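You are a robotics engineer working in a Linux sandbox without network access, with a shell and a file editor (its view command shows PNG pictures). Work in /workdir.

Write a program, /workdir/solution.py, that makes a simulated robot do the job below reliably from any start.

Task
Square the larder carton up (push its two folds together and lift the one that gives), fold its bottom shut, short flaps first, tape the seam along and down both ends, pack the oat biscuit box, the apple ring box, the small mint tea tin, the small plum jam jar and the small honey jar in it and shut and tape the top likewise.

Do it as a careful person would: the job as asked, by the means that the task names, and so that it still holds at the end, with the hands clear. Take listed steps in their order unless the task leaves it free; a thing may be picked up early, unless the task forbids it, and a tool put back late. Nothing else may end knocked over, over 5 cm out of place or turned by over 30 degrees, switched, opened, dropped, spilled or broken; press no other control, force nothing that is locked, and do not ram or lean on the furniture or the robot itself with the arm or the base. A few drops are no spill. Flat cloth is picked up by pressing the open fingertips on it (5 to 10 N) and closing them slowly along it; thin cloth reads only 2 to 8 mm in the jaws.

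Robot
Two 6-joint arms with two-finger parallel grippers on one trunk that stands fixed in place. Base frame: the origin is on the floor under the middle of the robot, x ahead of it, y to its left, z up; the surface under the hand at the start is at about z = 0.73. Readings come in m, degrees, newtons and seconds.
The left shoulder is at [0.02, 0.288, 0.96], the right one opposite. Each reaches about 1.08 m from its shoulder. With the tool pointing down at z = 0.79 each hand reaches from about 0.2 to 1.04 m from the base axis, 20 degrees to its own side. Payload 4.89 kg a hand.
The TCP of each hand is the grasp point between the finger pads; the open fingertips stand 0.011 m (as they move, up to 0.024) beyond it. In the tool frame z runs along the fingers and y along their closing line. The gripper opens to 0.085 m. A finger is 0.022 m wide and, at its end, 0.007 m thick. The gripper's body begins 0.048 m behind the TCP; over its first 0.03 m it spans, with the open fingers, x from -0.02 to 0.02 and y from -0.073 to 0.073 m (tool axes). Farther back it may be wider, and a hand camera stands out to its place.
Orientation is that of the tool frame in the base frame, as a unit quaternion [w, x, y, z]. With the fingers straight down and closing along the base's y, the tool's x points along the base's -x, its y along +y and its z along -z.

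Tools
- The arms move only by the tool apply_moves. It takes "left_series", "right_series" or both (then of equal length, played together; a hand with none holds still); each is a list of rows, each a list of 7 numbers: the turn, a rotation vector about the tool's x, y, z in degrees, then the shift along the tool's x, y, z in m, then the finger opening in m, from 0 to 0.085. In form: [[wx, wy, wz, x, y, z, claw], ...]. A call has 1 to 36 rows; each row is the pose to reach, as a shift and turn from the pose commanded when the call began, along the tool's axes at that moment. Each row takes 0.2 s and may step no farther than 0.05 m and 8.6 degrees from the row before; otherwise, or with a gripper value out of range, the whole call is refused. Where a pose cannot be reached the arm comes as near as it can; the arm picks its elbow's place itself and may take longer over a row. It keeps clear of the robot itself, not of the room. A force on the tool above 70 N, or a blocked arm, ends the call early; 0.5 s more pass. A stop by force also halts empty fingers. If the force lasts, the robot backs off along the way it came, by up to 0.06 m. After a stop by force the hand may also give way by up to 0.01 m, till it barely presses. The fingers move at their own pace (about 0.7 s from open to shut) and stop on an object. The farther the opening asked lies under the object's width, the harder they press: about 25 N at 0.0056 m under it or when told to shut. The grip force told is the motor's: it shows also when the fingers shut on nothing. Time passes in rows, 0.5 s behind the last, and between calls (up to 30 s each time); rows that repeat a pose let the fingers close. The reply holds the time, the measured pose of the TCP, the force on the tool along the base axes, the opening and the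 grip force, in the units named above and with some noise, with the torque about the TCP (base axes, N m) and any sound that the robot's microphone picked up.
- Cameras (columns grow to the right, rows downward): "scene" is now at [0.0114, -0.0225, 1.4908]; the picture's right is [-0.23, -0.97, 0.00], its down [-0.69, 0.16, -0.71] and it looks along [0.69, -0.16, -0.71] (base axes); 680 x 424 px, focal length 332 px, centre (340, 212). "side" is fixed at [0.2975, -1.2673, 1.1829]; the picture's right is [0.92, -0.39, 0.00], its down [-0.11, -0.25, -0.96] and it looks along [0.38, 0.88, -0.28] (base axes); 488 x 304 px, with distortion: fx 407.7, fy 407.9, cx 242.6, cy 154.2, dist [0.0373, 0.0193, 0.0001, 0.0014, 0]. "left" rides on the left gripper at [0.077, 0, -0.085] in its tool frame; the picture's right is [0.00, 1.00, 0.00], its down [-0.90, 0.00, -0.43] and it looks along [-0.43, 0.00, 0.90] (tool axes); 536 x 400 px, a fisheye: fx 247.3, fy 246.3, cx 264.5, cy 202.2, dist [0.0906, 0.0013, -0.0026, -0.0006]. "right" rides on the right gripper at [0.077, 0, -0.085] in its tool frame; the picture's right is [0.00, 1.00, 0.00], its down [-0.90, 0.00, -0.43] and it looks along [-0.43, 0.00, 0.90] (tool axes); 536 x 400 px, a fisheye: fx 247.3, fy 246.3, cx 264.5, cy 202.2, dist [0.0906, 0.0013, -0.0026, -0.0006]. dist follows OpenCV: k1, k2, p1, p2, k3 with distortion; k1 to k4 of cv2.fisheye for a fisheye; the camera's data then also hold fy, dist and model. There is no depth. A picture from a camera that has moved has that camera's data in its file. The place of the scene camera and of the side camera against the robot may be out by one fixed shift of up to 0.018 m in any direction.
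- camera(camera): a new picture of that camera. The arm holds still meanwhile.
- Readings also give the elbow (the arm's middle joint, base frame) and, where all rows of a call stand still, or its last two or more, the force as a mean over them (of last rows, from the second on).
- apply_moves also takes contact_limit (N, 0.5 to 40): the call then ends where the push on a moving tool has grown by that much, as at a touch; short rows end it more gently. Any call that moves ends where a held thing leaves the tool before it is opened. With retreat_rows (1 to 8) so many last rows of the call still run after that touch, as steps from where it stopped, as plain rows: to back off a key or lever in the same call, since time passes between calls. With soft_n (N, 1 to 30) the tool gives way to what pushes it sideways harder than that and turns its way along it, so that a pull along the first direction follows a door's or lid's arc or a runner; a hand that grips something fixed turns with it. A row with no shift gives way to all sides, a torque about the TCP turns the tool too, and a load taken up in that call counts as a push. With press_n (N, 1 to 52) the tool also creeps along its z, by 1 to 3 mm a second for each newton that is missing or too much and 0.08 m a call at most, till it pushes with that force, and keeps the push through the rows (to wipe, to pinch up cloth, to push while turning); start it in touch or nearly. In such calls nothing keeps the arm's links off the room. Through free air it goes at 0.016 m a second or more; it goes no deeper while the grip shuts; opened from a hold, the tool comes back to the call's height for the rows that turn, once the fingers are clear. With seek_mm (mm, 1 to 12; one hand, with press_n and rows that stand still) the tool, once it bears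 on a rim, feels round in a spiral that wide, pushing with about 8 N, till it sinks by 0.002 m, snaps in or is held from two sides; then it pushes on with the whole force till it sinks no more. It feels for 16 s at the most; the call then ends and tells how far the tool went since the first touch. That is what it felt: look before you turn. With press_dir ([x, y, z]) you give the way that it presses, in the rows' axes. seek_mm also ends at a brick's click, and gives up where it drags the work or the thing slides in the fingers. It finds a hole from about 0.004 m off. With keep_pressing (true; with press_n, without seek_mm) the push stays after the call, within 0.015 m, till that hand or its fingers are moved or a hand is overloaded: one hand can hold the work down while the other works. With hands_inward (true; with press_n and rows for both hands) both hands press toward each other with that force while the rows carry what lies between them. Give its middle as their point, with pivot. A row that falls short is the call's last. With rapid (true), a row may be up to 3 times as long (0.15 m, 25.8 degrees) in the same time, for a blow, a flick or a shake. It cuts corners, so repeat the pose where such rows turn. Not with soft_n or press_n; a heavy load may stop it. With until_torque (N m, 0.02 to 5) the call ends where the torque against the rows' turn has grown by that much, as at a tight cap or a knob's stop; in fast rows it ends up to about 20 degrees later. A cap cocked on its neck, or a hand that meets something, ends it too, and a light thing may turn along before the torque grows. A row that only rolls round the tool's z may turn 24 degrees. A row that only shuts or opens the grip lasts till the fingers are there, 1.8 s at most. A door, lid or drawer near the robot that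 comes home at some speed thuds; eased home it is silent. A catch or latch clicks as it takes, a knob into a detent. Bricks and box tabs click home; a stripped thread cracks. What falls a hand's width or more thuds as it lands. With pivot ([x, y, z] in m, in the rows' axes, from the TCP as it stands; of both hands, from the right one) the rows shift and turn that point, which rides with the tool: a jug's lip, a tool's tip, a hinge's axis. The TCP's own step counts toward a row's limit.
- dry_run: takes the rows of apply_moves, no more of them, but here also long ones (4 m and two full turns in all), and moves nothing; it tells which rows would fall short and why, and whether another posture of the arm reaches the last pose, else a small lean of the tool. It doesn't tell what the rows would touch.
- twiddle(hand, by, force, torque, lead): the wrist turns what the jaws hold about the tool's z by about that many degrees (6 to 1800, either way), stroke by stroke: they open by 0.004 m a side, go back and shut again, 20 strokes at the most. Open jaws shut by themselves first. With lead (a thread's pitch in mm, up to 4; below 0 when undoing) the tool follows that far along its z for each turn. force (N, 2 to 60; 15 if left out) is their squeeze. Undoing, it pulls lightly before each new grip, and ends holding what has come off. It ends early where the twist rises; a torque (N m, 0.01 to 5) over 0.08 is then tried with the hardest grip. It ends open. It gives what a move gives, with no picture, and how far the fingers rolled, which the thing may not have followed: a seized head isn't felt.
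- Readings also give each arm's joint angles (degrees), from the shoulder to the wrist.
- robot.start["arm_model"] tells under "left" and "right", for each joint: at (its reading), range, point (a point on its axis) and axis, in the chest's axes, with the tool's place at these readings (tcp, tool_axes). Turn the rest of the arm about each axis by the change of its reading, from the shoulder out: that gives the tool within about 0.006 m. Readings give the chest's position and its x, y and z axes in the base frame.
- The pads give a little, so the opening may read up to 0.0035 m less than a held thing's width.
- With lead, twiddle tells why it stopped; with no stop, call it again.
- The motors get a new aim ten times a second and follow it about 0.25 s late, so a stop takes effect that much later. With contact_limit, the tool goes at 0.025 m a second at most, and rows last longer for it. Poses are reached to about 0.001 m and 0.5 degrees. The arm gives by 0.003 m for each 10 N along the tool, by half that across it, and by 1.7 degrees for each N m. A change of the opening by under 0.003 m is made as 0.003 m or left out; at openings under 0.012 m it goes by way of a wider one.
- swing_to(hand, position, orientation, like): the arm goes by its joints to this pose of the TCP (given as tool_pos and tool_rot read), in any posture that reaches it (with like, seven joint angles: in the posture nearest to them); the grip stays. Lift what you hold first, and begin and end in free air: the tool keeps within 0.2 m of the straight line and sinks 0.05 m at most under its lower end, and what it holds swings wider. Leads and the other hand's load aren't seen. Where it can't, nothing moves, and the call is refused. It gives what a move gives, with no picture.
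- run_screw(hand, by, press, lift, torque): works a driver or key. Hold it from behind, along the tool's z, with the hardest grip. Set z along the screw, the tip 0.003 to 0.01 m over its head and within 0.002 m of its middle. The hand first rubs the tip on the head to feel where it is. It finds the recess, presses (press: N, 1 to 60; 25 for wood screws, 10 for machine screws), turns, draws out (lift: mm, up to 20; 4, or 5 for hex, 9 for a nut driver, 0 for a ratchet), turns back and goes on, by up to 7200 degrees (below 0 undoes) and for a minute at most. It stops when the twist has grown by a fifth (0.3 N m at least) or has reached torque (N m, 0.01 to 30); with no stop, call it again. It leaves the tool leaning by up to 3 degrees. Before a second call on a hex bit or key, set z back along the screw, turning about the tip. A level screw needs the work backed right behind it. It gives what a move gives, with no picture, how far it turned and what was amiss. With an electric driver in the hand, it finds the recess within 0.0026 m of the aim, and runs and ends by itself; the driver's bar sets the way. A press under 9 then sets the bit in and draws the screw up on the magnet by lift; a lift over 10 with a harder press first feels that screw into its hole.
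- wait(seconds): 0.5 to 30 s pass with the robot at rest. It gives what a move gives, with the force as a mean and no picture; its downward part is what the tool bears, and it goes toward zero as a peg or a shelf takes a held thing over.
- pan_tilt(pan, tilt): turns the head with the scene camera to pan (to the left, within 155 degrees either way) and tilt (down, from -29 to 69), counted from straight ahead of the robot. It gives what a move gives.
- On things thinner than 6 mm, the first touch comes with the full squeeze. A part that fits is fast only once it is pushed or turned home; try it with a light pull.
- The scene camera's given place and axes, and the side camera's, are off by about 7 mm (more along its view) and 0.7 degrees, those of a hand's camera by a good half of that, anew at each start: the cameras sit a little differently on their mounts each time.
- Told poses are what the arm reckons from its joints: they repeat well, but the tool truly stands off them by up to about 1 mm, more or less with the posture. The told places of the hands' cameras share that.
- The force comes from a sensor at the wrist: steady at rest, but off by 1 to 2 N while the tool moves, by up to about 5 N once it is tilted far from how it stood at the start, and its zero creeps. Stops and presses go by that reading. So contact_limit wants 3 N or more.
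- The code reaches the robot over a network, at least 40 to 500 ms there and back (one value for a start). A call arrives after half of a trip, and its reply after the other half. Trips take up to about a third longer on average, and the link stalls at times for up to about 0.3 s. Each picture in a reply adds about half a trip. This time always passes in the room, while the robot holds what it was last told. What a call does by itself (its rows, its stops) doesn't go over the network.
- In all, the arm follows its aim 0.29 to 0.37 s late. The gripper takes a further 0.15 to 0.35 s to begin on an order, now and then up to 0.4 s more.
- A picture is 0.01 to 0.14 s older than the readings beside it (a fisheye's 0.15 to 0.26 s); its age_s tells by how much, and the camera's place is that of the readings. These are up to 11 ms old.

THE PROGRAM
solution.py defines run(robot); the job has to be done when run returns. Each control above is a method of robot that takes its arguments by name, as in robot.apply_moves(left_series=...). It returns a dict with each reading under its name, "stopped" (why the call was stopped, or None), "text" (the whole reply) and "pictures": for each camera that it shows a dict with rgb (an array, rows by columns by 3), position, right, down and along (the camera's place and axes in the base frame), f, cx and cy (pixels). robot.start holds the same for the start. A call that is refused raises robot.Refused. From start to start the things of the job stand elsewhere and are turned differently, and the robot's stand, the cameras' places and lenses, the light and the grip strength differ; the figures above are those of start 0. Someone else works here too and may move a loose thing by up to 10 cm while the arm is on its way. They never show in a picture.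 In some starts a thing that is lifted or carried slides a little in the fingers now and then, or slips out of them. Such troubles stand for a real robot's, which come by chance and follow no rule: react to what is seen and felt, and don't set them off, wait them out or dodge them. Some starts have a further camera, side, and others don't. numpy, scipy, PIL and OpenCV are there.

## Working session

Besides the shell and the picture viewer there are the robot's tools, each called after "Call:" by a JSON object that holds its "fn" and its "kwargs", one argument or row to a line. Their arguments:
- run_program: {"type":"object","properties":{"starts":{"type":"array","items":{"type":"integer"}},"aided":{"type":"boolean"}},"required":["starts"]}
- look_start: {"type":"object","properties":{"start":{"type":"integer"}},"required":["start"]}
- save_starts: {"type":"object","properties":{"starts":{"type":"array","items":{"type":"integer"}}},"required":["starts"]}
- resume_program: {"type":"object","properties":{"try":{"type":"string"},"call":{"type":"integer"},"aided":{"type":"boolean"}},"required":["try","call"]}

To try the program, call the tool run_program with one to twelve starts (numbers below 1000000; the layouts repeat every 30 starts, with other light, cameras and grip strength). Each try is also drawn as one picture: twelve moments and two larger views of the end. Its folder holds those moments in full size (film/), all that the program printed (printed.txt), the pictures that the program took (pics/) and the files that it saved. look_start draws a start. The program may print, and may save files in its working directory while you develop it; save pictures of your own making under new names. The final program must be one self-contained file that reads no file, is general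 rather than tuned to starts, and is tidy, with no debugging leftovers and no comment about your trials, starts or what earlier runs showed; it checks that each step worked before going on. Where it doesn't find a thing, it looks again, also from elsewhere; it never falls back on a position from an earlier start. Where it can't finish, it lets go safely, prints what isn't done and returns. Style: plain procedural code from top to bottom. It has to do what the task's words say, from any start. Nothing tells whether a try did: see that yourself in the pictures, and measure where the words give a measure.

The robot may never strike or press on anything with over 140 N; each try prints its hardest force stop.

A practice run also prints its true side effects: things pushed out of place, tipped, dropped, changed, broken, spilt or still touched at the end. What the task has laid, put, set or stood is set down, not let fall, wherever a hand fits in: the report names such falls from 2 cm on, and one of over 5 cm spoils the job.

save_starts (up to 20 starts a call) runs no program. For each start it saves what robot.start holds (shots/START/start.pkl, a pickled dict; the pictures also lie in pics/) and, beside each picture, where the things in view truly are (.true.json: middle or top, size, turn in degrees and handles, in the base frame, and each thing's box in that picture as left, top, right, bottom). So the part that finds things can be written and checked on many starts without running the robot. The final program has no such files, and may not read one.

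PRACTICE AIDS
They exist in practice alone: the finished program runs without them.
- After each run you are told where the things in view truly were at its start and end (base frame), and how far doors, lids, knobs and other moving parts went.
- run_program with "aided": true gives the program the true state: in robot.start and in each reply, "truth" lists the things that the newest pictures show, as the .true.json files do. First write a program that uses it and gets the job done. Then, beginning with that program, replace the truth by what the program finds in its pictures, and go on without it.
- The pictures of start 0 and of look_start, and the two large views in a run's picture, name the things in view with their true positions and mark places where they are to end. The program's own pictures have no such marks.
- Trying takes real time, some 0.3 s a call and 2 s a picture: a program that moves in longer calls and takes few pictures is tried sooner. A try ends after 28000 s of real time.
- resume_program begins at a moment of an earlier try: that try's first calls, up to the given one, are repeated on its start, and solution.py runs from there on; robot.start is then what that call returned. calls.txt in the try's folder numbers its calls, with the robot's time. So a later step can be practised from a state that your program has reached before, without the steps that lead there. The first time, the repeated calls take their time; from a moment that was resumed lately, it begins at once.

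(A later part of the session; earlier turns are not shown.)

```bash
cd /workdir && cat src/a_base.py src/b_sight.py
```

```text
"""Square a flat carton up, shut and tape its bottom, pack five groceries, shut and tape its top.

Lengths are in metres and angles in degrees. A pose on the table is (x, y, yaw). The carton's
own x runs along its seam, away from the left arm. A hand's aim is (position, axes, opening).
"""
from functools import partial

import cv2
import numpy as np
from scipy.optimize import minimize
from scipy.spatial.transform import Rotation

A = np.array
X, Y, UP = np.eye(3)
TABLE = 0.73
CLEAR = 1.07
OPEN = 0.085
BASE = {'left': A([0.06, 0.42, 0.96]), 'right': A([0.06, -0.42, 0.96])}
JOINT_RANGE = A([[-165, 165], [-90, 107], [18, 159], [-61, 268], [15, 165], [-172, 172]])
CAMERA_IN_TOOL = A([0.077, 0, -0.085])

# The carton: inner half sizes, flaps, and the creases' distances from the middle of the walls.
HALF_X, HALF_Y, FLAP, CARD = 0.11, 0.075, 0.075, 0.0034
SHORT_CREASE, LONG_CREASE = 0.0465, 0.0505
MIDDLE = {'bottom': 0.8557, 'top': 0.784}
FLOOR = TABLE + 2 * CARD
WORK_YAW = -45

# The tape gun as it lies: x from handle to nose, z up from its middle.
GUN_MIDDLE = 0.029
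GUN_GRIP = A([-0.053, -0.017, -0.002])
GUN_NOSE = A([0.153, -0.051, -0.029])
ROLLER = A([0.142, -0.051, -0.001])
ROLLER_RADIUS = 0.012
GUN_SLANT = 42

# The goods: length, width, height, whether round, and their places in the carton (x, side).
GOODS = {
    'oat biscuit box': (0.095, 0.05, 0.042, False, -0.049, -1),
    'apple ring box': (0.085, 0.045, 0.05, False, 0.054, -1),
    'mint tea tin': (0.051, 0.051, 0.068, False, 0.0, 1),
    'plum jam jar': (0.052, 0.052, 0.062, True, -0.064, 1),
    'honey jar': (0.052, 0.052, 0.062, True, 0.064, 1),
}

STATE = {}


class Failed(Exception):
    """A step did not work."""


# ---------------------------------------------------------------- geometry

def unit(v):
    return A(v, float) / np.linalg.norm(v)


def level(v):
    return unit([v[0], v[1], 0])


def cos(angle):
    return np.cos(np.radians(angle))


def sin(angle):
    return np.sin(np.radians(angle))


def rot(axis, angle):
    return Rotation.from_rotvec(unit(axis) * angle, degrees=True).as_matrix()


def turn_between(first, second):
    return Rotation.from_matrix(first.T @ second).as_rotvec(degrees=True)


def frame(fingers, camera):
    """Tool axes with the fingers along one direction and the camera toward another."""
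    z = unit(fingers)
    x = unit(camera - z * np.dot(camera, z))
    return np.column_stack([x, np.cross(z, x), z])


def placed(points, pose, height=TABLE):
    return A(points, float) @ rot(UP, pose[2]).T + [pose[0], pose[1], height]


def axes_of(pose):
    return rot(UP, pose[2]).T[:2]


def tip_at(point, axes, opening=0.0, across=(0, 0)):
    """The aim that brings the fingertips, or a point across their end, to this point."""
    beyond = np.sqrt(0.05715 ** 2 - (opening / 2 - 0.0062) ** 2) - 0.0333
    return point - axes @ [*across, beyond], axes, opening


def shifted(aim, shift):
    return aim[0] + shift, aim[1], aim[2]


def joints_for(hand, position, axes):
    """The six joint angles for a tool pose, or None where the arm cannot take it."""
    side = np.sign(BASE[hand][1])
    z = axes[:, 2]
    wrist = position - 0.242 * z - BASE[hand]
    heading = np.degrees(np.arctan2(wrist[1], wrist[0]) + side * np.arcsin(min(1, 0.134 / np.hypot(*wrist[:2]))))
    out, across = rot(UP, heading).T[:2]
    link = np.cross(across, unit(np.dot(z, across) * across - z))
    x, y = np.dot(wrist - 0.1 * link, out), wrist[2] - 0.1 * link[2]
    bend = (x * x + y * y - 0.425 ** 2 - 0.392 ** 2) / (2 * 0.425 * 0.392)
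    if abs(bend) > 1:
        return None
    elbow = np.arccos(bend)
    lift = np.arctan2(x, y) - np.arctan2(0.392 * np.sin(elbow), 0.425 + 0.392 * bend)
    pitch = (lift + elbow - np.arctan2(-link[2], np.dot(link, out)) + 1.33) % (2 * np.pi) - 1.33
    roll = np.arctan2(side * np.dot(np.cross(link, axes[:, 0]), z), -np.dot(link, axes[:, 0]))
    return np.append(-side * heading, np.degrees([lift, elbow, pitch, np.arccos(-side * np.dot(z, across)), roll]))


def pose_for(hand, joints):
    side = np.sign(BASE[hand][1])
    out, across = rot(UP, -side * joints[0]).T[:2]
    lift, forearm = joints[1], joints[1] + joints[2]
    link = cos(forearm - joints[3]) * out - sin(forearm - joints[3]) * UP
    z = -side * cos(joints[4]) * across - sin(joints[4]) * np.cross(link, across)
    arm = (0.425 * sin(lift) + 0.392 * sin(forearm)) * out + (0.425 * cos(lift) + 0.392 * cos(forearm)) * UP
    return BASE[hand] + arm - side * 0.134 * across + 0.1 * link + 0.242 * z, frame(z, rot(-side * z, joints[5]) @ -link)


def reaches(hand, *aims):
    """Whether the arm can go through these aims without a jump of its wrist."""
    before = None
    for aim in aims:
        joints = joints_for(hand, *aim[:2])
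        if joints is None or np.any(joints < JOINT_RANGE[:, 0]) or np.any(joints > JOINT_RANGE[:, 1]):
            return False
        if before is not None and abs(joints[5] - before[5]) > 180:
            return False
        before = joints
    return True


def first_in_reach(hand, choices, aims_for):
    for choice in choices:
        if reaches(hand, *aims_for(choice)):
            return choice
    raise Failed(f'the {hand} hand cannot reach')


# ---------------------------------------------------------------- motion

def read_aim(hand):
    reply = STATE['reply']
    w, x, y, z = reply[hand + '_tool_rot']
    return A(reply[hand + '_tool_pos'], float), Rotation.from_quat([x, y, z, w]).as_matrix(), STATE[hand][2]


def force(hand):
    return A(STATE['reply'][hand + '_contact_force'], float)


def rows_along(way, step, turn):
    rows = [{hand: STATE[hand] for hand in way[0]}]
    for goal in way:
        start = rows[-1]
        turns = {hand: turn_between(start[hand][1], goal[hand][1]) for hand in goal}
        count = max(max(np.linalg.norm(goal[hand][0] - start[hand][0]) / step, np.linalg.norm(turns[hand]) / turn, 1) for hand in goal)
        for share in np.linspace(0, 1, int(np.ceil(count - 1e-6)) + 1)[1:]:
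            rows.append({hand: (start[hand][0] + share * (goal[hand][0] - start[hand][0]),
                                start[hand][1] @ Rotation.from_rotvec(share * turns[hand], degrees=True).as_matrix(),
                                goal[hand][2]) for hand in goal})
    return rows[1:]


def play(way, step=0.04, turn=8.0, hold=0, touch=None):
    """Take one or both hands through a list of {hand: aim}. Tells whether a touch ended it."""
    rows = rows_along(way, step, turn)
    rows += rows[-1:] * hold
    while rows:
        part, rows = rows[:36], rows[36:]
        call = {'contact_limit': touch} if touch else {}
        for hand in part[0]:
            position, axes, _ = STATE[hand]
            call[hand + '_series'] = [[*turn_between(axes, row[hand][1]).tolist(), *(axes.T @ (row[hand][0] - position)).tolist(),
                                       float(row[hand][2])] for row in part]
        STATE['reply'] = STATE['robot'].apply_moves(**call)
        STATE.update(part[-1])
        STATE['heard'] += STATE['reply']['text'].partition('heard')[2].partition('\n')[0]
        stop = STATE['reply']['stopped']
        for hand in part[0]:
            if f'{hand} hand out of reach' in STATE['reply']['text'] and np.linalg.norm(read_aim(hand)[0] - STATE[hand][0]) > 0.003:
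                stop = stop or f'the {hand} hand cannot reach'
        if stop:
            STATE.update({hand: read_aim(hand) for hand in part[0]})
            if 'as much as was asked' in stop:
                return True
            if 'left the tool' not in stop or any(hand in stop for hand in STATE['laden']):
                raise Failed(stop)
            done = np.argmin([sum(np.linalg.norm(row[hand][0] - STATE[hand][0]) for hand in row) for row in part])
            rows = rows_along(part[done:] + rows, step, turn)
    return False


def move(hand, *aims, **options):
    return play([{hand: aim} for aim in aims], **options)


def nudge(hand, shift, **options):
    return move(hand, shifted(STATE[hand], shift), **options)


def set_jaws(hand, opening):
    move(hand, (*STATE[hand][:2], opening), hold=3)
    return STATE['reply'][hand + '_width']


def raised(hand, aim, height):
    """The aim brought up to a height, and toward the shoulder as far as the reach needs."""
    lift = UP * max(0, height - aim[0][2])
    home = level(BASE[hand] - aim[0])
    return first_in_reach(hand, (shifted(aim, lift + pull * home) for pull in np.arange(0, 0.3, 0.01)), lambda a: [a])


def travel(hand, aim, height=CLEAR, hold=0):
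    """Up, across by the joints, and down to the aim."""
    start, end = raised(hand, STATE[hand], height), raised(hand, aim, height)
    first, last = joints_for(hand, *start[:2]), joints_for(hand, *end[:2])
    way = [start]
    for share in np.linspace(0, 1, 120)[1:-1]:
        position, axes = pose_for(hand, first + share * (last - first))
        if np.linalg.norm(position - way[-1][0]) > 0.034 or np.linalg.norm(turn_between(way[-1][1], axes)) > 6.4:
            way.append((position, axes, aim[2]))
    move(hand, *way, end, aim, step=0.045, turn=8.4, hold=hold)


def park(*hands):
    for hand in hands:
        aim = BASE[hand] * [6, 1.2, 1.15], frame(-UP, -X), OPEN
        if np.linalg.norm(STATE[hand][0] - aim[0]) > 0.01:
            travel(hand, aim)


# ---------------------------------------------------------------- sight

def within(values, low, high, soft):
    return np.clip(np.minimum(values - low, high - values) / soft + 0.5, 0, 1).astype(np.float32)


def develop(picture):
    """A picture's camera data and colour layers. Colours count relative to the green table."""
    rgb = np.log(cv2.GaussianBlur(picture['rgb'].astype(np.float32), (0, 0), 0.7) + 4)
    red, blue, light = rgb[..., 0] - rgb[..., 1], rgb[..., 2] - rgb[..., 1], rgb[..., 1]
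    green = (red < 0.02) & (red > -0.3) & (blue < -0.12) & (blue > -0.45) & (light > 3.6)
    usual = [np.median(layer[green]) for layer in (red, blue, light)] if green.sum() > 1500 else (-0.12, -0.26, 5.0)
    red, blue, light = red - usual[0], blue - usual[1], light - usual[2]
    lit = within(light, -1.7, 9, 0.4)
    return {
        'eye': A(picture['position'], float),
        'axes': np.column_stack([picture['right'], picture['down'], picture['along']]),
        'focal': (picture['f'], picture.get('fy', picture['f'])),
        'centre': (picture['cx'], picture['cy']),
        'fisheye': picture['dist'] if picture.get('model') == 'fisheye' else None,
        'table': within(red, -0.2, 0.13, 0.06) * within(blue, -0.2, 0.13, 0.06) * lit,
        'card': within(red, 0.16, 0.65, 0.2) * within(blue, -0.7, 0.07, 0.14) * lit,
        'blue': within(blue - red, 0.6, 9, 0.4) * lit,
        'orange': within(blue, -9, -0.36, 0.2) * within(red, 0.25, 0.9, 0.1) * lit,
        'red': within(red + blue, 0.6, 9, 0.2) * within(light + red, 0.1, 9, 0.2),
        'white': within(blue, 0.08, 0.5, 0.06) * within(light, 0.15, 9, 0.1),
        'bright': (3 * light + 1.5 * red).astype(np.float32),
    }


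def remounted(view, error):
    """The view with its camera shifted and turned on its mount."""
    return dict(view, eye=view['eye'] + view['axes'] @ error[:3],
                axes=view['axes'] @ Rotation.from_rotvec(error[3:], degrees=True).as_matrix())


def snap(camera):
    view = remounted(develop(STATE['robot'].camera(camera=camera)['pictures'][camera]), STATE['mount'][camera])
    return dict(view, eye=view['eye'] + STATE['scene shift']) if camera == 'scene' else view


def look(hand, target, height, swivel=35):
    """Bring a hand's camera over a point, as nearly as the arm reaches, and take a picture."""
    out = level(target - BASE[hand])

    def aim(pull):
        eye = target + UP * height - out * pull
        axes = frame(target - eye, rot(UP, -swivel * np.sign(BASE[hand][1])) @ out) @ rot(Y, 10)
        return eye - axes @ CAMERA_IN_TOOL, axes, OPEN
    travel(hand, first_in_reach(hand, map(aim, np.arange(0, 0.5, 0.02)), lambda a: [a]), hold=2)
    return snap(hand)


def pixels(view, points):
    seen = (points - view['eye']).astype(np.float32) @ view['axes'].astype(np.float32)
    if view['fisheye'] is None:
        scale = 1 / np.maximum(seen[..., 2], 1e-3)
    else:
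        off = np.hypot(seen[..., 0], seen[..., 1]) + 1e-9
        angle = np.arctan2(off, seen[..., 2])
        scale = angle * np.polyval([*view['fisheye'][::-1], 1], angle * angle) / off
    return [(view['centre'][i] + view['focal'][i] * scale * seen[..., i]).astype(np.float32) for i in (0, 1)]


def sample(view, layer, points):
    """A layer's values where these points appear; nan outside the picture."""
    columns, rows = pixels(view, points.reshape(-1, points.shape[-2], 3))
    return cv2.remap(view[layer], columns, rows, cv2.INTER_LINEAR, borderValue=np.nan).reshape(points.shape[:-1])


def outline(view, parts, gap, count):
    """About count points so many pixels inside and outside the outline that these convex parts show together."""
    ahead = unit(parts[0].mean(0) - view['eye'])
    across = frame(ahead, view['axes'][:, 0])[:, :2]
    hulls = []
    for rays in (part - view['eye'] for part in parts):
        hulls.append(rays[cv2.convexHull((rays @ across / (rays @ ahead)[:, None]).astype(np.float32), returnPoints=False).ravel()])
    first, second = np.vstack(hulls), np.vstack([np.roll(hull, -1, 0) for hull in hulls])
    outward = np.cross(second, first)
    spans = np.linalg.norm(outward, axis=1) + 1e-12
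    outward /= spans[:, None]
    run = np.append(0, np.cumsum(spans / np.sum(first * second, axis=1)))
    at = (np.arange(count * len(parts)) + 0.5) / (count * len(parts)) * run[-1]
    edge = np.searchsorted(run, at) - 1
    points = first[edge] + (second - first)[edge] * ((at - run[edge]) / np.diff(run)[edge])[:, None]
    step = outward[edge] * gap / view['focal'][0] * np.linalg.norm(points, axis=1)[:, None]
    starts = np.cumsum([0] + [len(hull) for hull in hulls[:-1]])
    shown = (np.maximum.reduceat((points + step) @ outward.T, starts, axis=1) > 0).all(1)
    return view['eye'] + (points - step)[shown], view['eye'] + (points + step)[shown]


def agreement(view, body, pose, gap=3, count=160, shifts=0):
    """How well a body, {layer: convex parts}, matches the picture at this pose: up to 1."""
    scores = []
    for layer, parts in body.items():
        inside, outside = (sample(view, layer, rim + shifts) for rim in outline(view, [placed(part, pose) for part in parts], gap, count))
        scores.append(np.nan_to_num(np.clip(inside - outside, -0.3, 1)).mean(-1))
    return np.mean(scores, axis=0)


def polish(score, start, steps):
    size = len(steps)
    options = {'initial_simplex': np.vstack([np.zeros(size), np.eye(size)]), 'xatol': 0.04, 'adaptive': True}
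    best = minimize(lambda v: -score(start + v * A(steps)), np.zeros(size), method='Nelder-Mead', options=options)
    return start + best.x * A(steps)


def search(view, body, guess, span, turn, step):
    """The best pose of a body within span and turn of a guess, and its agreement."""
    pose = A(guess, float)
    corners = corners_of(body)
    size = np.hypot(corners[:, 0], corners[:, 1]).max()
    pixel = np.linalg.norm(placed(corners, pose).mean(0) - view['eye']) / view['focal'][0]
    for _ in range(2):
        line = np.arange(-span, span + step / 2, step)
        shifts = box(line, line, [0])
        yaws = pose[2] + np.linspace(-turn, turn, 2 * int(np.radians(turn) * size / step / 1.5 + 0.5) + 1)
        scores = A([agreement(view, body, [*pose[:2], yaw], max(1.5, step / pixel), 40, shifts[:, None]) for yaw in yaws])
        i, j = np.unravel_index(scores.argmax(), scores.shape)
        pose = np.append(pose[:2] + shifts[j, :2], yaws[i])
        span, turn, step = 2 * step, min(turn, np.degrees(3 * step / size)), step / 2
    pose = polish(lambda p: agreement(view, body, p, 1.5), pose, [0.002, 0.002, np.degrees(0.002 / size)])
    return pose, agreement(view, body, pose)


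# ---------------------------------------------------------------- the things' shapes

def box(xs, ys, zs):
    return np.stack(np.meshgrid(xs, ys, zs, indexing='ij'), -1).reshape(-1, 3).astype(float)


def slab(half_x, half_y, *heights):
    return box([-half_x, half_x], [-half_y, half_y], heights)


def disc(x, y, radius, *heights):
    return A([[x + radius * cos(angle), y + radius * sin(angle), z] for angle in range(0, 360, 15) for z in heights])


def corners_of(body):
    return np.vstack([part for parts in body.values() for part in parts])


def lying_carton(angle, shut=False):
    """The carton on a long wall, its short walls raised by this angle; origin under that wall."""
    near, far = LONG_CREASE + FLAP, LONG_CREASE + (CARD if shut else FLAP)
    half = HALF_X + CARD * sin(angle)
    lower = box([-half, half], [-near, far], [0, CARD])
    return {'card': [np.vstack([lower, lower + [2 * HALF_Y * cos(angle), 0, 2 * HALF_Y * sin(angle) + CARD]])]}


def standing_carton(end, skew=0, far=0, near=0, left=0, right=0):
    """The carton with that end up, skewed and with its short and long flaps folded by these angles."""
    middle = MIDDLE[end] - TABLE
    parts = [slab(HALF_X, HALF_Y, 0, 2 * CARD)] if end == 'top' else []
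    for side, short, long in ((1, far, left), (-1, near, right)):
        parts += [part * [side, side, 1] for part in (
            box([HALF_X, HALF_X + CARD], [-HALF_Y, HALF_Y], [0, middle + SHORT_CREASE]),
            box([-HALF_X, HALF_X], [HALF_Y, HALF_Y + CARD], [0, middle + LONG_CREASE]),
            box([0, CARD], [CARD - HALF_Y, HALF_Y - CARD], [0, FLAP]) @ rot(Y, short) + [HALF_X, 0, middle + SHORT_CREASE],
            box([-HALF_X, HALF_X], [0, CARD], [0, FLAP]) @ rot(X, -long) + [0, HALF_Y, middle + LONG_CREASE])]
    return {'card': [part @ [[1, 0, 0], [sin(skew), cos(skew), 0], [0, 0, 1]] for part in parts]}


FLAT_CARTON = {'card': [np.vstack([box([-0.11], [-0.1255, 0.1255], [0, CARD]), box([-0.111], [-0.1215, 0.1215], [0.007]),
                                   box([0.04, 0.259], [-0.1255, 0.1255], [0.0125]), box([0.259], [-0.1215, 0.1215], [0.005])])]}
GUN = {'blue': [disc(0.036, 0.008, 0.037, 0.055), box([-0.153, -0.032], [-0.028, -0.006], [0.009, 0.049])],
       'orange': [disc(0.036, 0.008, 0.054, 0.005, 0.053)]}


def top_of(name, stand):
    """What shows of one of the goods from above, where it stands this high over the table."""
    length, width, height = GOODS[name][:3]
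    top = stand + height
    if name == 'apple ring box':
        return {'red': [slab(length / 2, width / 2, top)], 'bright': [slab(length / 2 - 0.005, width / 2 - 0.0057, top)]}
    if GOODS[name][3]:
        return {'red' if name == 'plum jam jar' else 'bright': [disc(0, 0, 0.0235, top)]}
    return {'bright': [slab(length / 2, width / 2, top)]}


def find_goods(view, names, near, span):
    """{name: (pose, height of what it stands on, agreement)}. Each is blotted out once found."""
    view = dict(view, red=view['red'].copy(), bright=view['bright'].copy())
    found = {}
    for name in sorted(names, key=['apple ring box', 'plum jam jar', 'oat biscuit box', 'mint tea tin', 'honey jar'].index):
        length, width, _, is_round = GOODS[name][:4]
        turn = 0 if is_round else 45 if length == width else 90
        pose, _ = search(view, top_of(name, 0.01), [*near[:2], 0], span, turn, 0.004)
        ring = placed(disc(0, 0, length / 2 + 0.012, 0), pose)
        stand = 0 if np.nanmean(sample(view, 'table', ring)) > 0.55 else 0.01
        pose, score = search(view, top_of(name, stand), pose, 0.008, min(turn, 4), 0.002)
        if score > 0.55:
            found[name] = pose, stand, score
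            rim = np.column_stack(pixels(view, outline(view, [placed(corners_of(top_of(name, stand)), pose)], 2, 40)[1]))
            for layer in ('red', 'bright'):
                cv2.fillConvexPoly(view[layer], cv2.convexHull(rim.astype(np.int32)), float('nan'))
    return found
```

```bash
cd /workdir && cat src/c_find.py src/d_carton.py
```

```text
# ---------------------------------------------------------------- finding things

def scene_views():
    """Pictures from the head with the arms out of the way: as it stands, then turned aside."""
    park('left', 'right')
    yield snap('scene')
    for pan in (-35, 10, -15):
        STATE['robot'].pan_tilt(pan=pan, tilt=45)
        yield snap('scene')


def find_on_table(name, body, yaw, turn):
    for view in scene_views():
        poses = [search(view, body, [0.8, y, yaw], 0.3, turn, 0.012) for y in (-0.6, -0.1)]
        pose, score = max(poses, key=lambda found: found[1])
        if score > 0.55:
            return pose
    raise Failed(f'the {name} is not to be seen')


def find_carton(shape, *angles):
    """Look for the carton near where it last was. Gives its pose, the angles of its shape and the view."""
    corners = corners_of(shape(*angles))
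    top = corners[:, 2].max()
    for swivel in (35, -80, 150):
        middle = placed((corners.min(0) + corners.max(0)) * [0.5, 0.5, 0], STATE['carton'], TABLE + top)
        view = look('right', middle, 0.34 - 0.45 * top, swivel)
        fit = np.append(search(view, shape(*angles), STATE['carton'], 0.12, 24, 0.008)[0], angles)
        for gap in (6, 2):
            fit = polish(lambda v: agreement(view, shape(*v[3:]), v, gap, 80) - 1e-5 * np.sum((v[3:] - angles) ** 2),
                         fit, gap * A([8e-4, 8e-4, 0.3] + [1] * len(angles)))
        score = agreement(view, shape(*fit[3:]), fit)
        note('carton', fit, score, view=view, body=shape(*fit[3:]))
        if score > 0.5:
            moved = np.linalg.norm(fit[:2] - STATE['carton'][:2])
            STATE['carton'] = fit[:3]
            if moved < 0.05:
                return fit[:3], fit[3:], view
    raise Failed('the carton is not as expected')


def calibrate():
    """Find how the right camera sits on its mount from three views of the flat carton."""
    for _ in range(3):
        guess = find_on_table('flat carton', FLAT_CARTON, -90, 90)
        STATE['mount']['right'] = np.zeros(6)
        views = [look('right', placed([0.074, 0, 0], guess), height, swivel) for swivel, height in ((175, 0.38), (-80, 0.36), (35, 0.31))]
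        singly = [search(view, FLAT_CARTON, guess, 0.04, 6, 0.008) for view in views]
        fit = np.append(np.mean([pose for pose, _ in singly], 0), np.zeros(6))

        def together(v, gap):
            return [agreement(remounted(view, v[3:]), FLAT_CARTON, v[:3], gap) for view in views]
        for gap in (8, 4, 2):
            fit = polish(lambda v: sum(together(v, gap)), fit, gap * A([7e-4, 7e-4, 0.2] + [7e-4] * 3 + [0.13] * 3))
        note('calibration', fit[:3], fit[3:6] * 1000, fit[6:], together(fit, 3), [s for _, s in singly])
        if all(score > max(0.35, 0.85 * alone) for score, (_, alone) in zip(together(fit, 3), singly)) and np.abs(fit[3:6]).max() < 0.02:
            STATE['carton'], STATE['mount']['right'] = fit[:3], fit[3:]
            STATE['scene shift'] = STATE['scene shift'] + np.append(fit[:2] - guess[:2], 0)
            return
    raise Failed('the views of the flat carton do not agree')


def table_map(view):
    """Points on the table's plane, and which of them are table top, bare table, leaflet and red goods."""
    grid = box(np.arange(0.3, 1.3, 0.01), np.arange(-0.9, 0.7, 0.01), [TABLE]).reshape(100, 160, 3)
    bare, white = (sample(view, layer, grid) > 0.5 for layer in ('table', 'white'))
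    _, labels, sizes, _ = cv2.connectedComponentsWithStats(cv2.erode(bare.astype(np.uint8), np.ones((2, 2))))
    large = (labels > 0) & (sizes[labels, 4] > 0.06 * sizes[1:, 4].max())
    top = cv2.fillConvexPoly(np.zeros(bare.shape, np.uint8), cv2.convexHull(cv2.findNonZero(large.astype(np.uint8))), 1) > 0
    leaflet = cv2.morphologyEx((white & top).astype(np.uint8), cv2.MORPH_CLOSE, np.ones((9, 9)))
    leaflet = cv2.morphologyEx(leaflet, cv2.MORPH_OPEN, np.ones((9, 9))) > 0
    red = (sample(view, 'red', grid + UP * 0.06) > 0.5) & top
    return {'grid': grid, 'top': top, 'bare': bare & top, 'leaflet': leaflet, 'red': red}


def distance_to(mask, points):
    """How far these points are from the marked part of the table's map."""
    distances = cv2.distanceTransform((~mask).astype(np.uint8), cv2.DIST_L2, 5) * 0.01
    cells = np.clip(np.round((points[..., :2] - [0.3, -0.9]) / 0.01), 0, A(mask.shape) - 1).astype(int)
    return distances[cells[..., 0], cells[..., 1]]


def choose_work_place(table, flat):
    """A place for the standing carton: on the table, clear of other things, near both arms."""
    local = (table['grid'] - [*flat[:2], 0]) @ rot(UP, flat[2])
    carton = (np.abs(local[..., 0] - 0.074) < 0.21) & (np.abs(local[..., 1]) < 0.15) & table['top']
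    spots = table['grid'][table['bare'] | carton]
    foot = spots[:, None] + placed(box([-0.115, 0, 0.115], [-0.08, 0, 0.08], [0]), [0, 0, WORK_YAW], 0)
    tall = spots[:, None] + placed([[0.26, 0.03, 0], [0.115, 0.14, 0], [-0.115, 0.14, 0]], [0, 0, WORK_YAW], 0)
    short_of = [3 * (0.02 - distance_to(~table['top'], foot) + distance_to(table['top'], foot)), 3 * (0.02 - distance_to(table['leaflet'], tall)),
                0.07 - distance_to(table['top'] & ~table['bare'] & ~carton, foot)]
    cost = np.linalg.norm(spots[:, :2] - [0.7, -0.1], axis=1) + 4 * sum(np.maximum(0, lack).max(1) for lack in short_of)
    return np.append(spots[cost.argmin(), :2], WORK_YAW)


# ---------------------------------------------------------------- squaring, standing, turning over

def square_up(push):
    """Stop the left fold, push the right one with this force, lift it, and bend the walls past upright."""
    pose = find_carton(lambda: FLAT_CARTON)[0]
    ex, ey = axes_of(pose)
    folds = {'left': placed([-0.111, -0.025, 0], pose), 'right': placed([0.259, -0.025, 0], pose)}
    inward = {'left': ex, 'right': -ex}
    leans = {}

    def finger(hand, point, tilt):
        side = np.dot(inward[hand], ex)
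        axes = rot(ex, leans[hand]) @ rot(ey, -side * tilt) @ frame(-UP, -ey)
        return tip_at(point, axes, 0, (0.011 * min(1, leans[hand] / 5), -0.007 * side))

    def trial(hand, lean):
        leans[hand] = lean
        if hand == 'left':
            return [finger(hand, folds[hand] + 0.02 * ex + 0.02 * UP, 10)]
        return [finger(hand, folds[hand] + 0.015 * ex + 0.02 * UP, 20), finger(hand, folds[hand] - 0.03 * ex + 0.14 * UP, -3)]

    for hand, tilt, gap in (('right', 20, 0.004), ('left', 10, 0.0005)):
        first_in_reach(hand, range(0, 40, 3), lambda lean: trial(hand, lean))
        travel(hand, finger(hand, folds[hand] - 0.013 * inward[hand] + 0.1 * UP, tilt), 0.95)
        nudge(hand, -0.09 * UP)
        if not nudge(hand, -0.02 * UP, step=0.002, touch=4):
            raise Failed('the table is not felt beside the carton')
        nudge(hand, gap * UP)
    nudge('left', 0.013 * ex, step=0.004)
    unloaded = force('right')
    if not nudge('right', -0.035 * ex, step=0.002, touch=6):
        raise Failed('the folds are not felt')
    stop = folds['left'] + STATE['left'][0] - finger('left', folds['left'], 10)[0]
    fold = folds['right'] + STATE['right'][0] - finger('right', folds['right'], 20)[0]

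    def along(angle):
        return cos(angle) * ex + sin(angle) * UP

    def both(angle, squeeze):
        tilt = np.interp(angle, [35, 85], [10, 42])
        slide = np.interp(angle, [15, 72], [0, 0.07]) * ex
        share = np.interp(angle, [20, 60], [0.5, 0])
        hinge = fold - 2 * HALF_Y * along(2) + slide
        return {'left': finger('left', stop + slide + share * squeeze * ex + 0.014 * (sin(tilt) - sin(10)) * UP, tilt),
                'right': finger('right', hinge + (2 * HALF_Y - (1 - share) * squeeze) * along(angle), np.interp(angle, [20, 75], [20, -8]))}

    angle, squeeze = 2, 0.024
    play([both(angle, squeeze)], step=0.003, hold=2)
    for goal, wanted in ((2, push), (14, push), (26, 14), (48, 12), (70, 14), (92, 16), (104, 12), (118, 6)):
        felt = np.dot(force('right') - unloaded, along(angle))
        note('square', angle, squeeze, felt, force('left'))
        if angle >= 26 and felt < 2:
            raise Failed('the fold did not come up')
        eased = squeeze + (wanted - felt) * np.interp(goal, [20, 70], [0.00085, 0.0005])
        way = [both(*pair) for pair in zip(np.linspace(angle, goal, 8)[1:], np.linspace(squeeze, eased, 8)[1:])]
        play(way if goal <= 92 else [{'right': row['right']} for row in way], step=0.006, hold=2)
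        angle, squeeze = goal, eased
        if goal == 92:
            nudge('left', 0.05 * UP - 0.04 * ex)
            park('left')
    nudge('right', 0.045 * along(220), step=0.002, touch=8)
    move('right', *[both(angle, 0)['right'] for angle in np.linspace(132, 66, 12)], step=0.008)
    nudge('right', 0.03 * ex + 0.05 * UP)
    STATE['carton'] = np.append(pose[:2] + 0.055 * ex[:2], pose[2])


def stand_up(end):
    """Pinch the upper flap that points at the robot, let the carton hang from it, and set it down."""
    pose, (angle,), _ = find_carton(partial(lying_carton, shut=end == 'top'), 88)
    ey = axes_of(pose)[1]
    middle = A([HALF_Y * cos(angle), 0, HALF_Y + CARD])
    corners = corners_of(lying_carton(angle, end == 'top')) - middle
    pinch = A([HALF_Y * cos(angle), 0.03 - LONG_CREASE - FLAP, HALF_Y + CARD / 2])
    start = placed(middle + pinch, pose)

    def hanging(share, yaw, over, gap):
        turn = rot(UP, yaw) @ rot(X, -90 * share)
        height = TABLE + gap - ((corners - pinch) @ turn.T)[:, 2].min()
        return A([*over[:2], height]), turn @ rot(X, -dip * (1 - share)) @ frame(Y, X), 0.0

    def approach(dip):
        ready = start, rot(UP, pose[2]) @ rot(X, -dip) @ frame(Y, X), 0.05
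        return shifted(ready, 0.03 * UP - 0.075 * ey), shifted(ready, -0.06 * ey), ready

    dip = first_in_reach('right', range(10, 34, 2), approach)
    travel('right', approach(dip)[0])
    move('right', *approach(dip), step=0.015, hold=1)
    width = set_jaws('right', 0)
    note('pinch', width, force('right'))
    STATE['laden'] = ['right']
    way = [hanging(share, pose[2], start, 0.04) for share in np.linspace(0, 1, 16)]
    offset = rot(X, -90) @ pinch
    centre = start - rot(UP, pose[2]) @ offset
    final = WORK_YAW - 180
    way += [hanging(1, yaw, centre + rot(UP, yaw) @ offset, 0.04) for yaw in np.linspace(pose[2], final, 20)]
    goal = placed(offset, [*STATE['work'][:2], final])
    move('right', *way, hanging(1, final, goal, 0.04), hanging(1, final, goal, 0.01), step=0.02, hold=1)
    note('hanging', force('right'))
    if not nudge('right', -0.02 * UP, step=0.002, touch=4):
        raise Failed('the carton was not felt to stand')
    STATE['laden'] = []
    set_jaws('right', 0.03)
    nudge('right', 0.07 * UP)
    STATE['carton'] = STATE['work']


def tip_over():
    """Clamp the end walls between both hands and lay the carton down, its open end toward the right arm."""
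    shut = standing_carton('bottom', 0, 90, 90, 90, 90)
    pose = find_carton(lambda: shut)[0]
    ex, ey = axes_of(pose)
    pivot = A([0, -0.02, MIDDLE['bottom'] - TABLE])
    corners = corners_of(shut) - pivot

    def clamp(share, gap, lift, lean):
        height = lift - (corners @ rot(X, -90 * share).T)[:, 2].min()
        centre = placed([0, np.interp(share, [0, 1], [pivot[1], 0.036]), height], pose)
        turning = rot(ex, 55 - 90 * share) @ frame(cos(40) * ex - sin(40) * UP, -UP)
        still = rot(ex, lean) @ frame(-sin(28) * ex - cos(28) * UP, ex)
        return {'left': tip_at(centre - (HALF_X + CARD + gap) * ex, turning, 0.05, (-0.011, 0)),
                'right': tip_at(centre + (HALF_X + CARD + gap) * ex, still, 0, (-0.011, 0))}

    lean = first_in_reach('right', range(0, 70, 5), lambda a: [clamp(share, 0.03, 0.02, a)['right'] for share in (0, 0.4, 1)])
    for hand in ('right', 'left'):
        travel(hand, clamp(0, 0.03, 0.02, lean)[hand])
    play([clamp(0, 0.01, 0, lean)], step=0.01, hold=2)
    unloaded = {hand: force(hand) for hand in BASE}
    gap = -0.004
    for _ in range(3):
        play([clamp(0, gap, 0, lean)], step=0.002, hold=2)
        squeeze = np.dot(force('right') - unloaded['right'] - force('left') + unloaded['left'], ex) / 2
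        note('clamp', gap, squeeze)
        if squeeze > 6:
            break
        gap -= 0.002
    else:
        raise Failed('the end walls are not felt')
    play([clamp(share, gap, 0.012, lean) for share in np.linspace(0, 1, 24)], step=0.008, hold=1)
    note('turned', force('left'), force('right'))
    play([clamp(1, gap, 0, lean), clamp(1, 0.004, 0, lean)], step=0.002)
    play([clamp(1, 0.03, 0.02, lean)], step=0.01)
    park('left')
    STATE['carton'] = np.append(pose[:2] + 0.036 * ey[:2], pose[2])


# ---------------------------------------------------------------- folding the flaps

def expect_push(hand, unloaded, low, high, what):
    push = (force(hand) - unloaded)[2]
    note(what, push, force(hand))
    if not low < push < high:
        raise Failed(f'{what}: the push is {push:.0f} N')
    return push


def fold_short_flaps(pose, end):
    """Push both in together and well past flat, so that they stay more than half shut."""
    ex, ey = axes_of(pose)

    def on_face(hand, angle, gap, lean):
        side, tilt = (1, 0) if hand == 'right' else (-1, 40)
        axes = rot(ex, lean) @ rot(ey, side * tilt) @ frame(-UP, side * ex)
        along, normal = cos(angle) * UP - side * sin(angle) * ex, sin(angle) * UP + side * cos(angle) * ex
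        crease = placed([side * HALF_X, 0.09 * sin(lean), SHORT_CREASE], pose, MIDDLE[end])
        return tip_at(crease + 0.052 * along + (CARD + gap + np.abs(normal @ axes[:, :2]) @ [0.011, 0.007]) * normal, axes)

    lean = first_in_reach('right', range(0, 36, 3), lambda a: [shifted(on_face('right', 0, 0.025, a), 0.04 * UP)])
    for hand in ('right', 'left'):
        travel(hand, on_face(hand, 0, 0.025, lean), MIDDLE[end] + 0.17)
    play([{hand: on_face(hand, angle, -0.002, lean) for hand in BASE} for angle in np.linspace(0, 121 if end == 'bottom' else 114, 24)], step=0.006, hold=12)
    note('short flaps', force('left'), force('right'))
    play([{hand: on_face(hand, angle, 0, lean) for hand in BASE} for angle in np.linspace(110, 50, 7)], step=0.012)
    play([{hand: shifted(STATE[hand], 0.08 * UP) for hand in BASE}], step=0.02)
    park('left')


def fold_long_flaps(pose, end):
    """The right hand keeps both short flaps down until the left has a long flap over them."""
    ex, ey = axes_of(pose)
    keeper = tip_at(placed([0, -0.03, LONG_CREASE - 0.008], pose, MIDDLE[end]), frame(-UP, -ey), OPEN)
    travel('right', shifted(keeper, 0.1 * UP), MIDDLE[end] + 0.2, hold=2)
    unloaded = force('right')
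    move('right', keeper, step=0.012, hold=2)
    expect_push('right', unloaded, 2, 25, 'short flaps held')
    for side in (1, -1):
        def on_edge(angle, lean, up=0.0):
            push = min(16, 5.3 / max(sin(angle), 0.01))
            inward = np.interp(angle, [50, 90], [FLAP, FLAP - 0.006]) * sin(angle) - CARD / 2 * cos(angle)
            height = FLAP * cos(angle) + CARD * sin(angle) - 0.00036 * push
            point = placed([-0.085, side * (HALF_Y - inward), LONG_CREASE + height + up], pose, MIDDLE[end])
            axes = frame(sin(lean) * ex - cos(lean) * UP, -ey)
            return tip_at(point, axes, 0, (0, -0.007 * np.sign(axes[2, 1])))

        lean = first_in_reach('left', range(35, 60, 4), lambda a: [on_edge(0, a, 0.02), on_edge(90, a)])
        if side == 1:
            travel('left', shifted(on_edge(0, lean, 0.03), -0.04 * ex))
        move('left', on_edge(0, lean, 0.02), step=0.02, hold=1)
        unloaded = force('left')
        move('left', on_edge(0, lean, 0.008), on_edge(0, lean), step=0.003, hold=2)
        expect_push('left', unloaded, 3, 30, 'edge of a long flap')
        move('left', *[on_edge(angle, lean) for angle in np.linspace(0, 52, 18)], step=0.004, hold=2)
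        expect_push('left', unloaded, 2, 25, 'long flap half shut')
        if side == 1:
            move('right', shifted(keeper, 0.11 * UP - 0.005 * ey), shifted(keeper, 0.14 * UP + 0.05 * ex - 0.1 * ey), step=0.02)
        move('left', *[on_edge(angle, lean) for angle in np.linspace(52, 91, 12)], step=0.005, hold=8)
        expect_push('left', unloaded, 2, 30, 'long flap shut')
        move('left', *[on_edge(angle, lean) for angle in np.linspace(90, 45, 6)], on_edge(45, lean, 0.05), step=0.012)
    park('left')


def fold_flaps(end):
    fold_short_flaps(find_carton(partial(standing_carton, end), 0)[0], end)
    fold_long_flaps(find_carton(partial(standing_carton, end), 0, 66, 66)[0], end)
```

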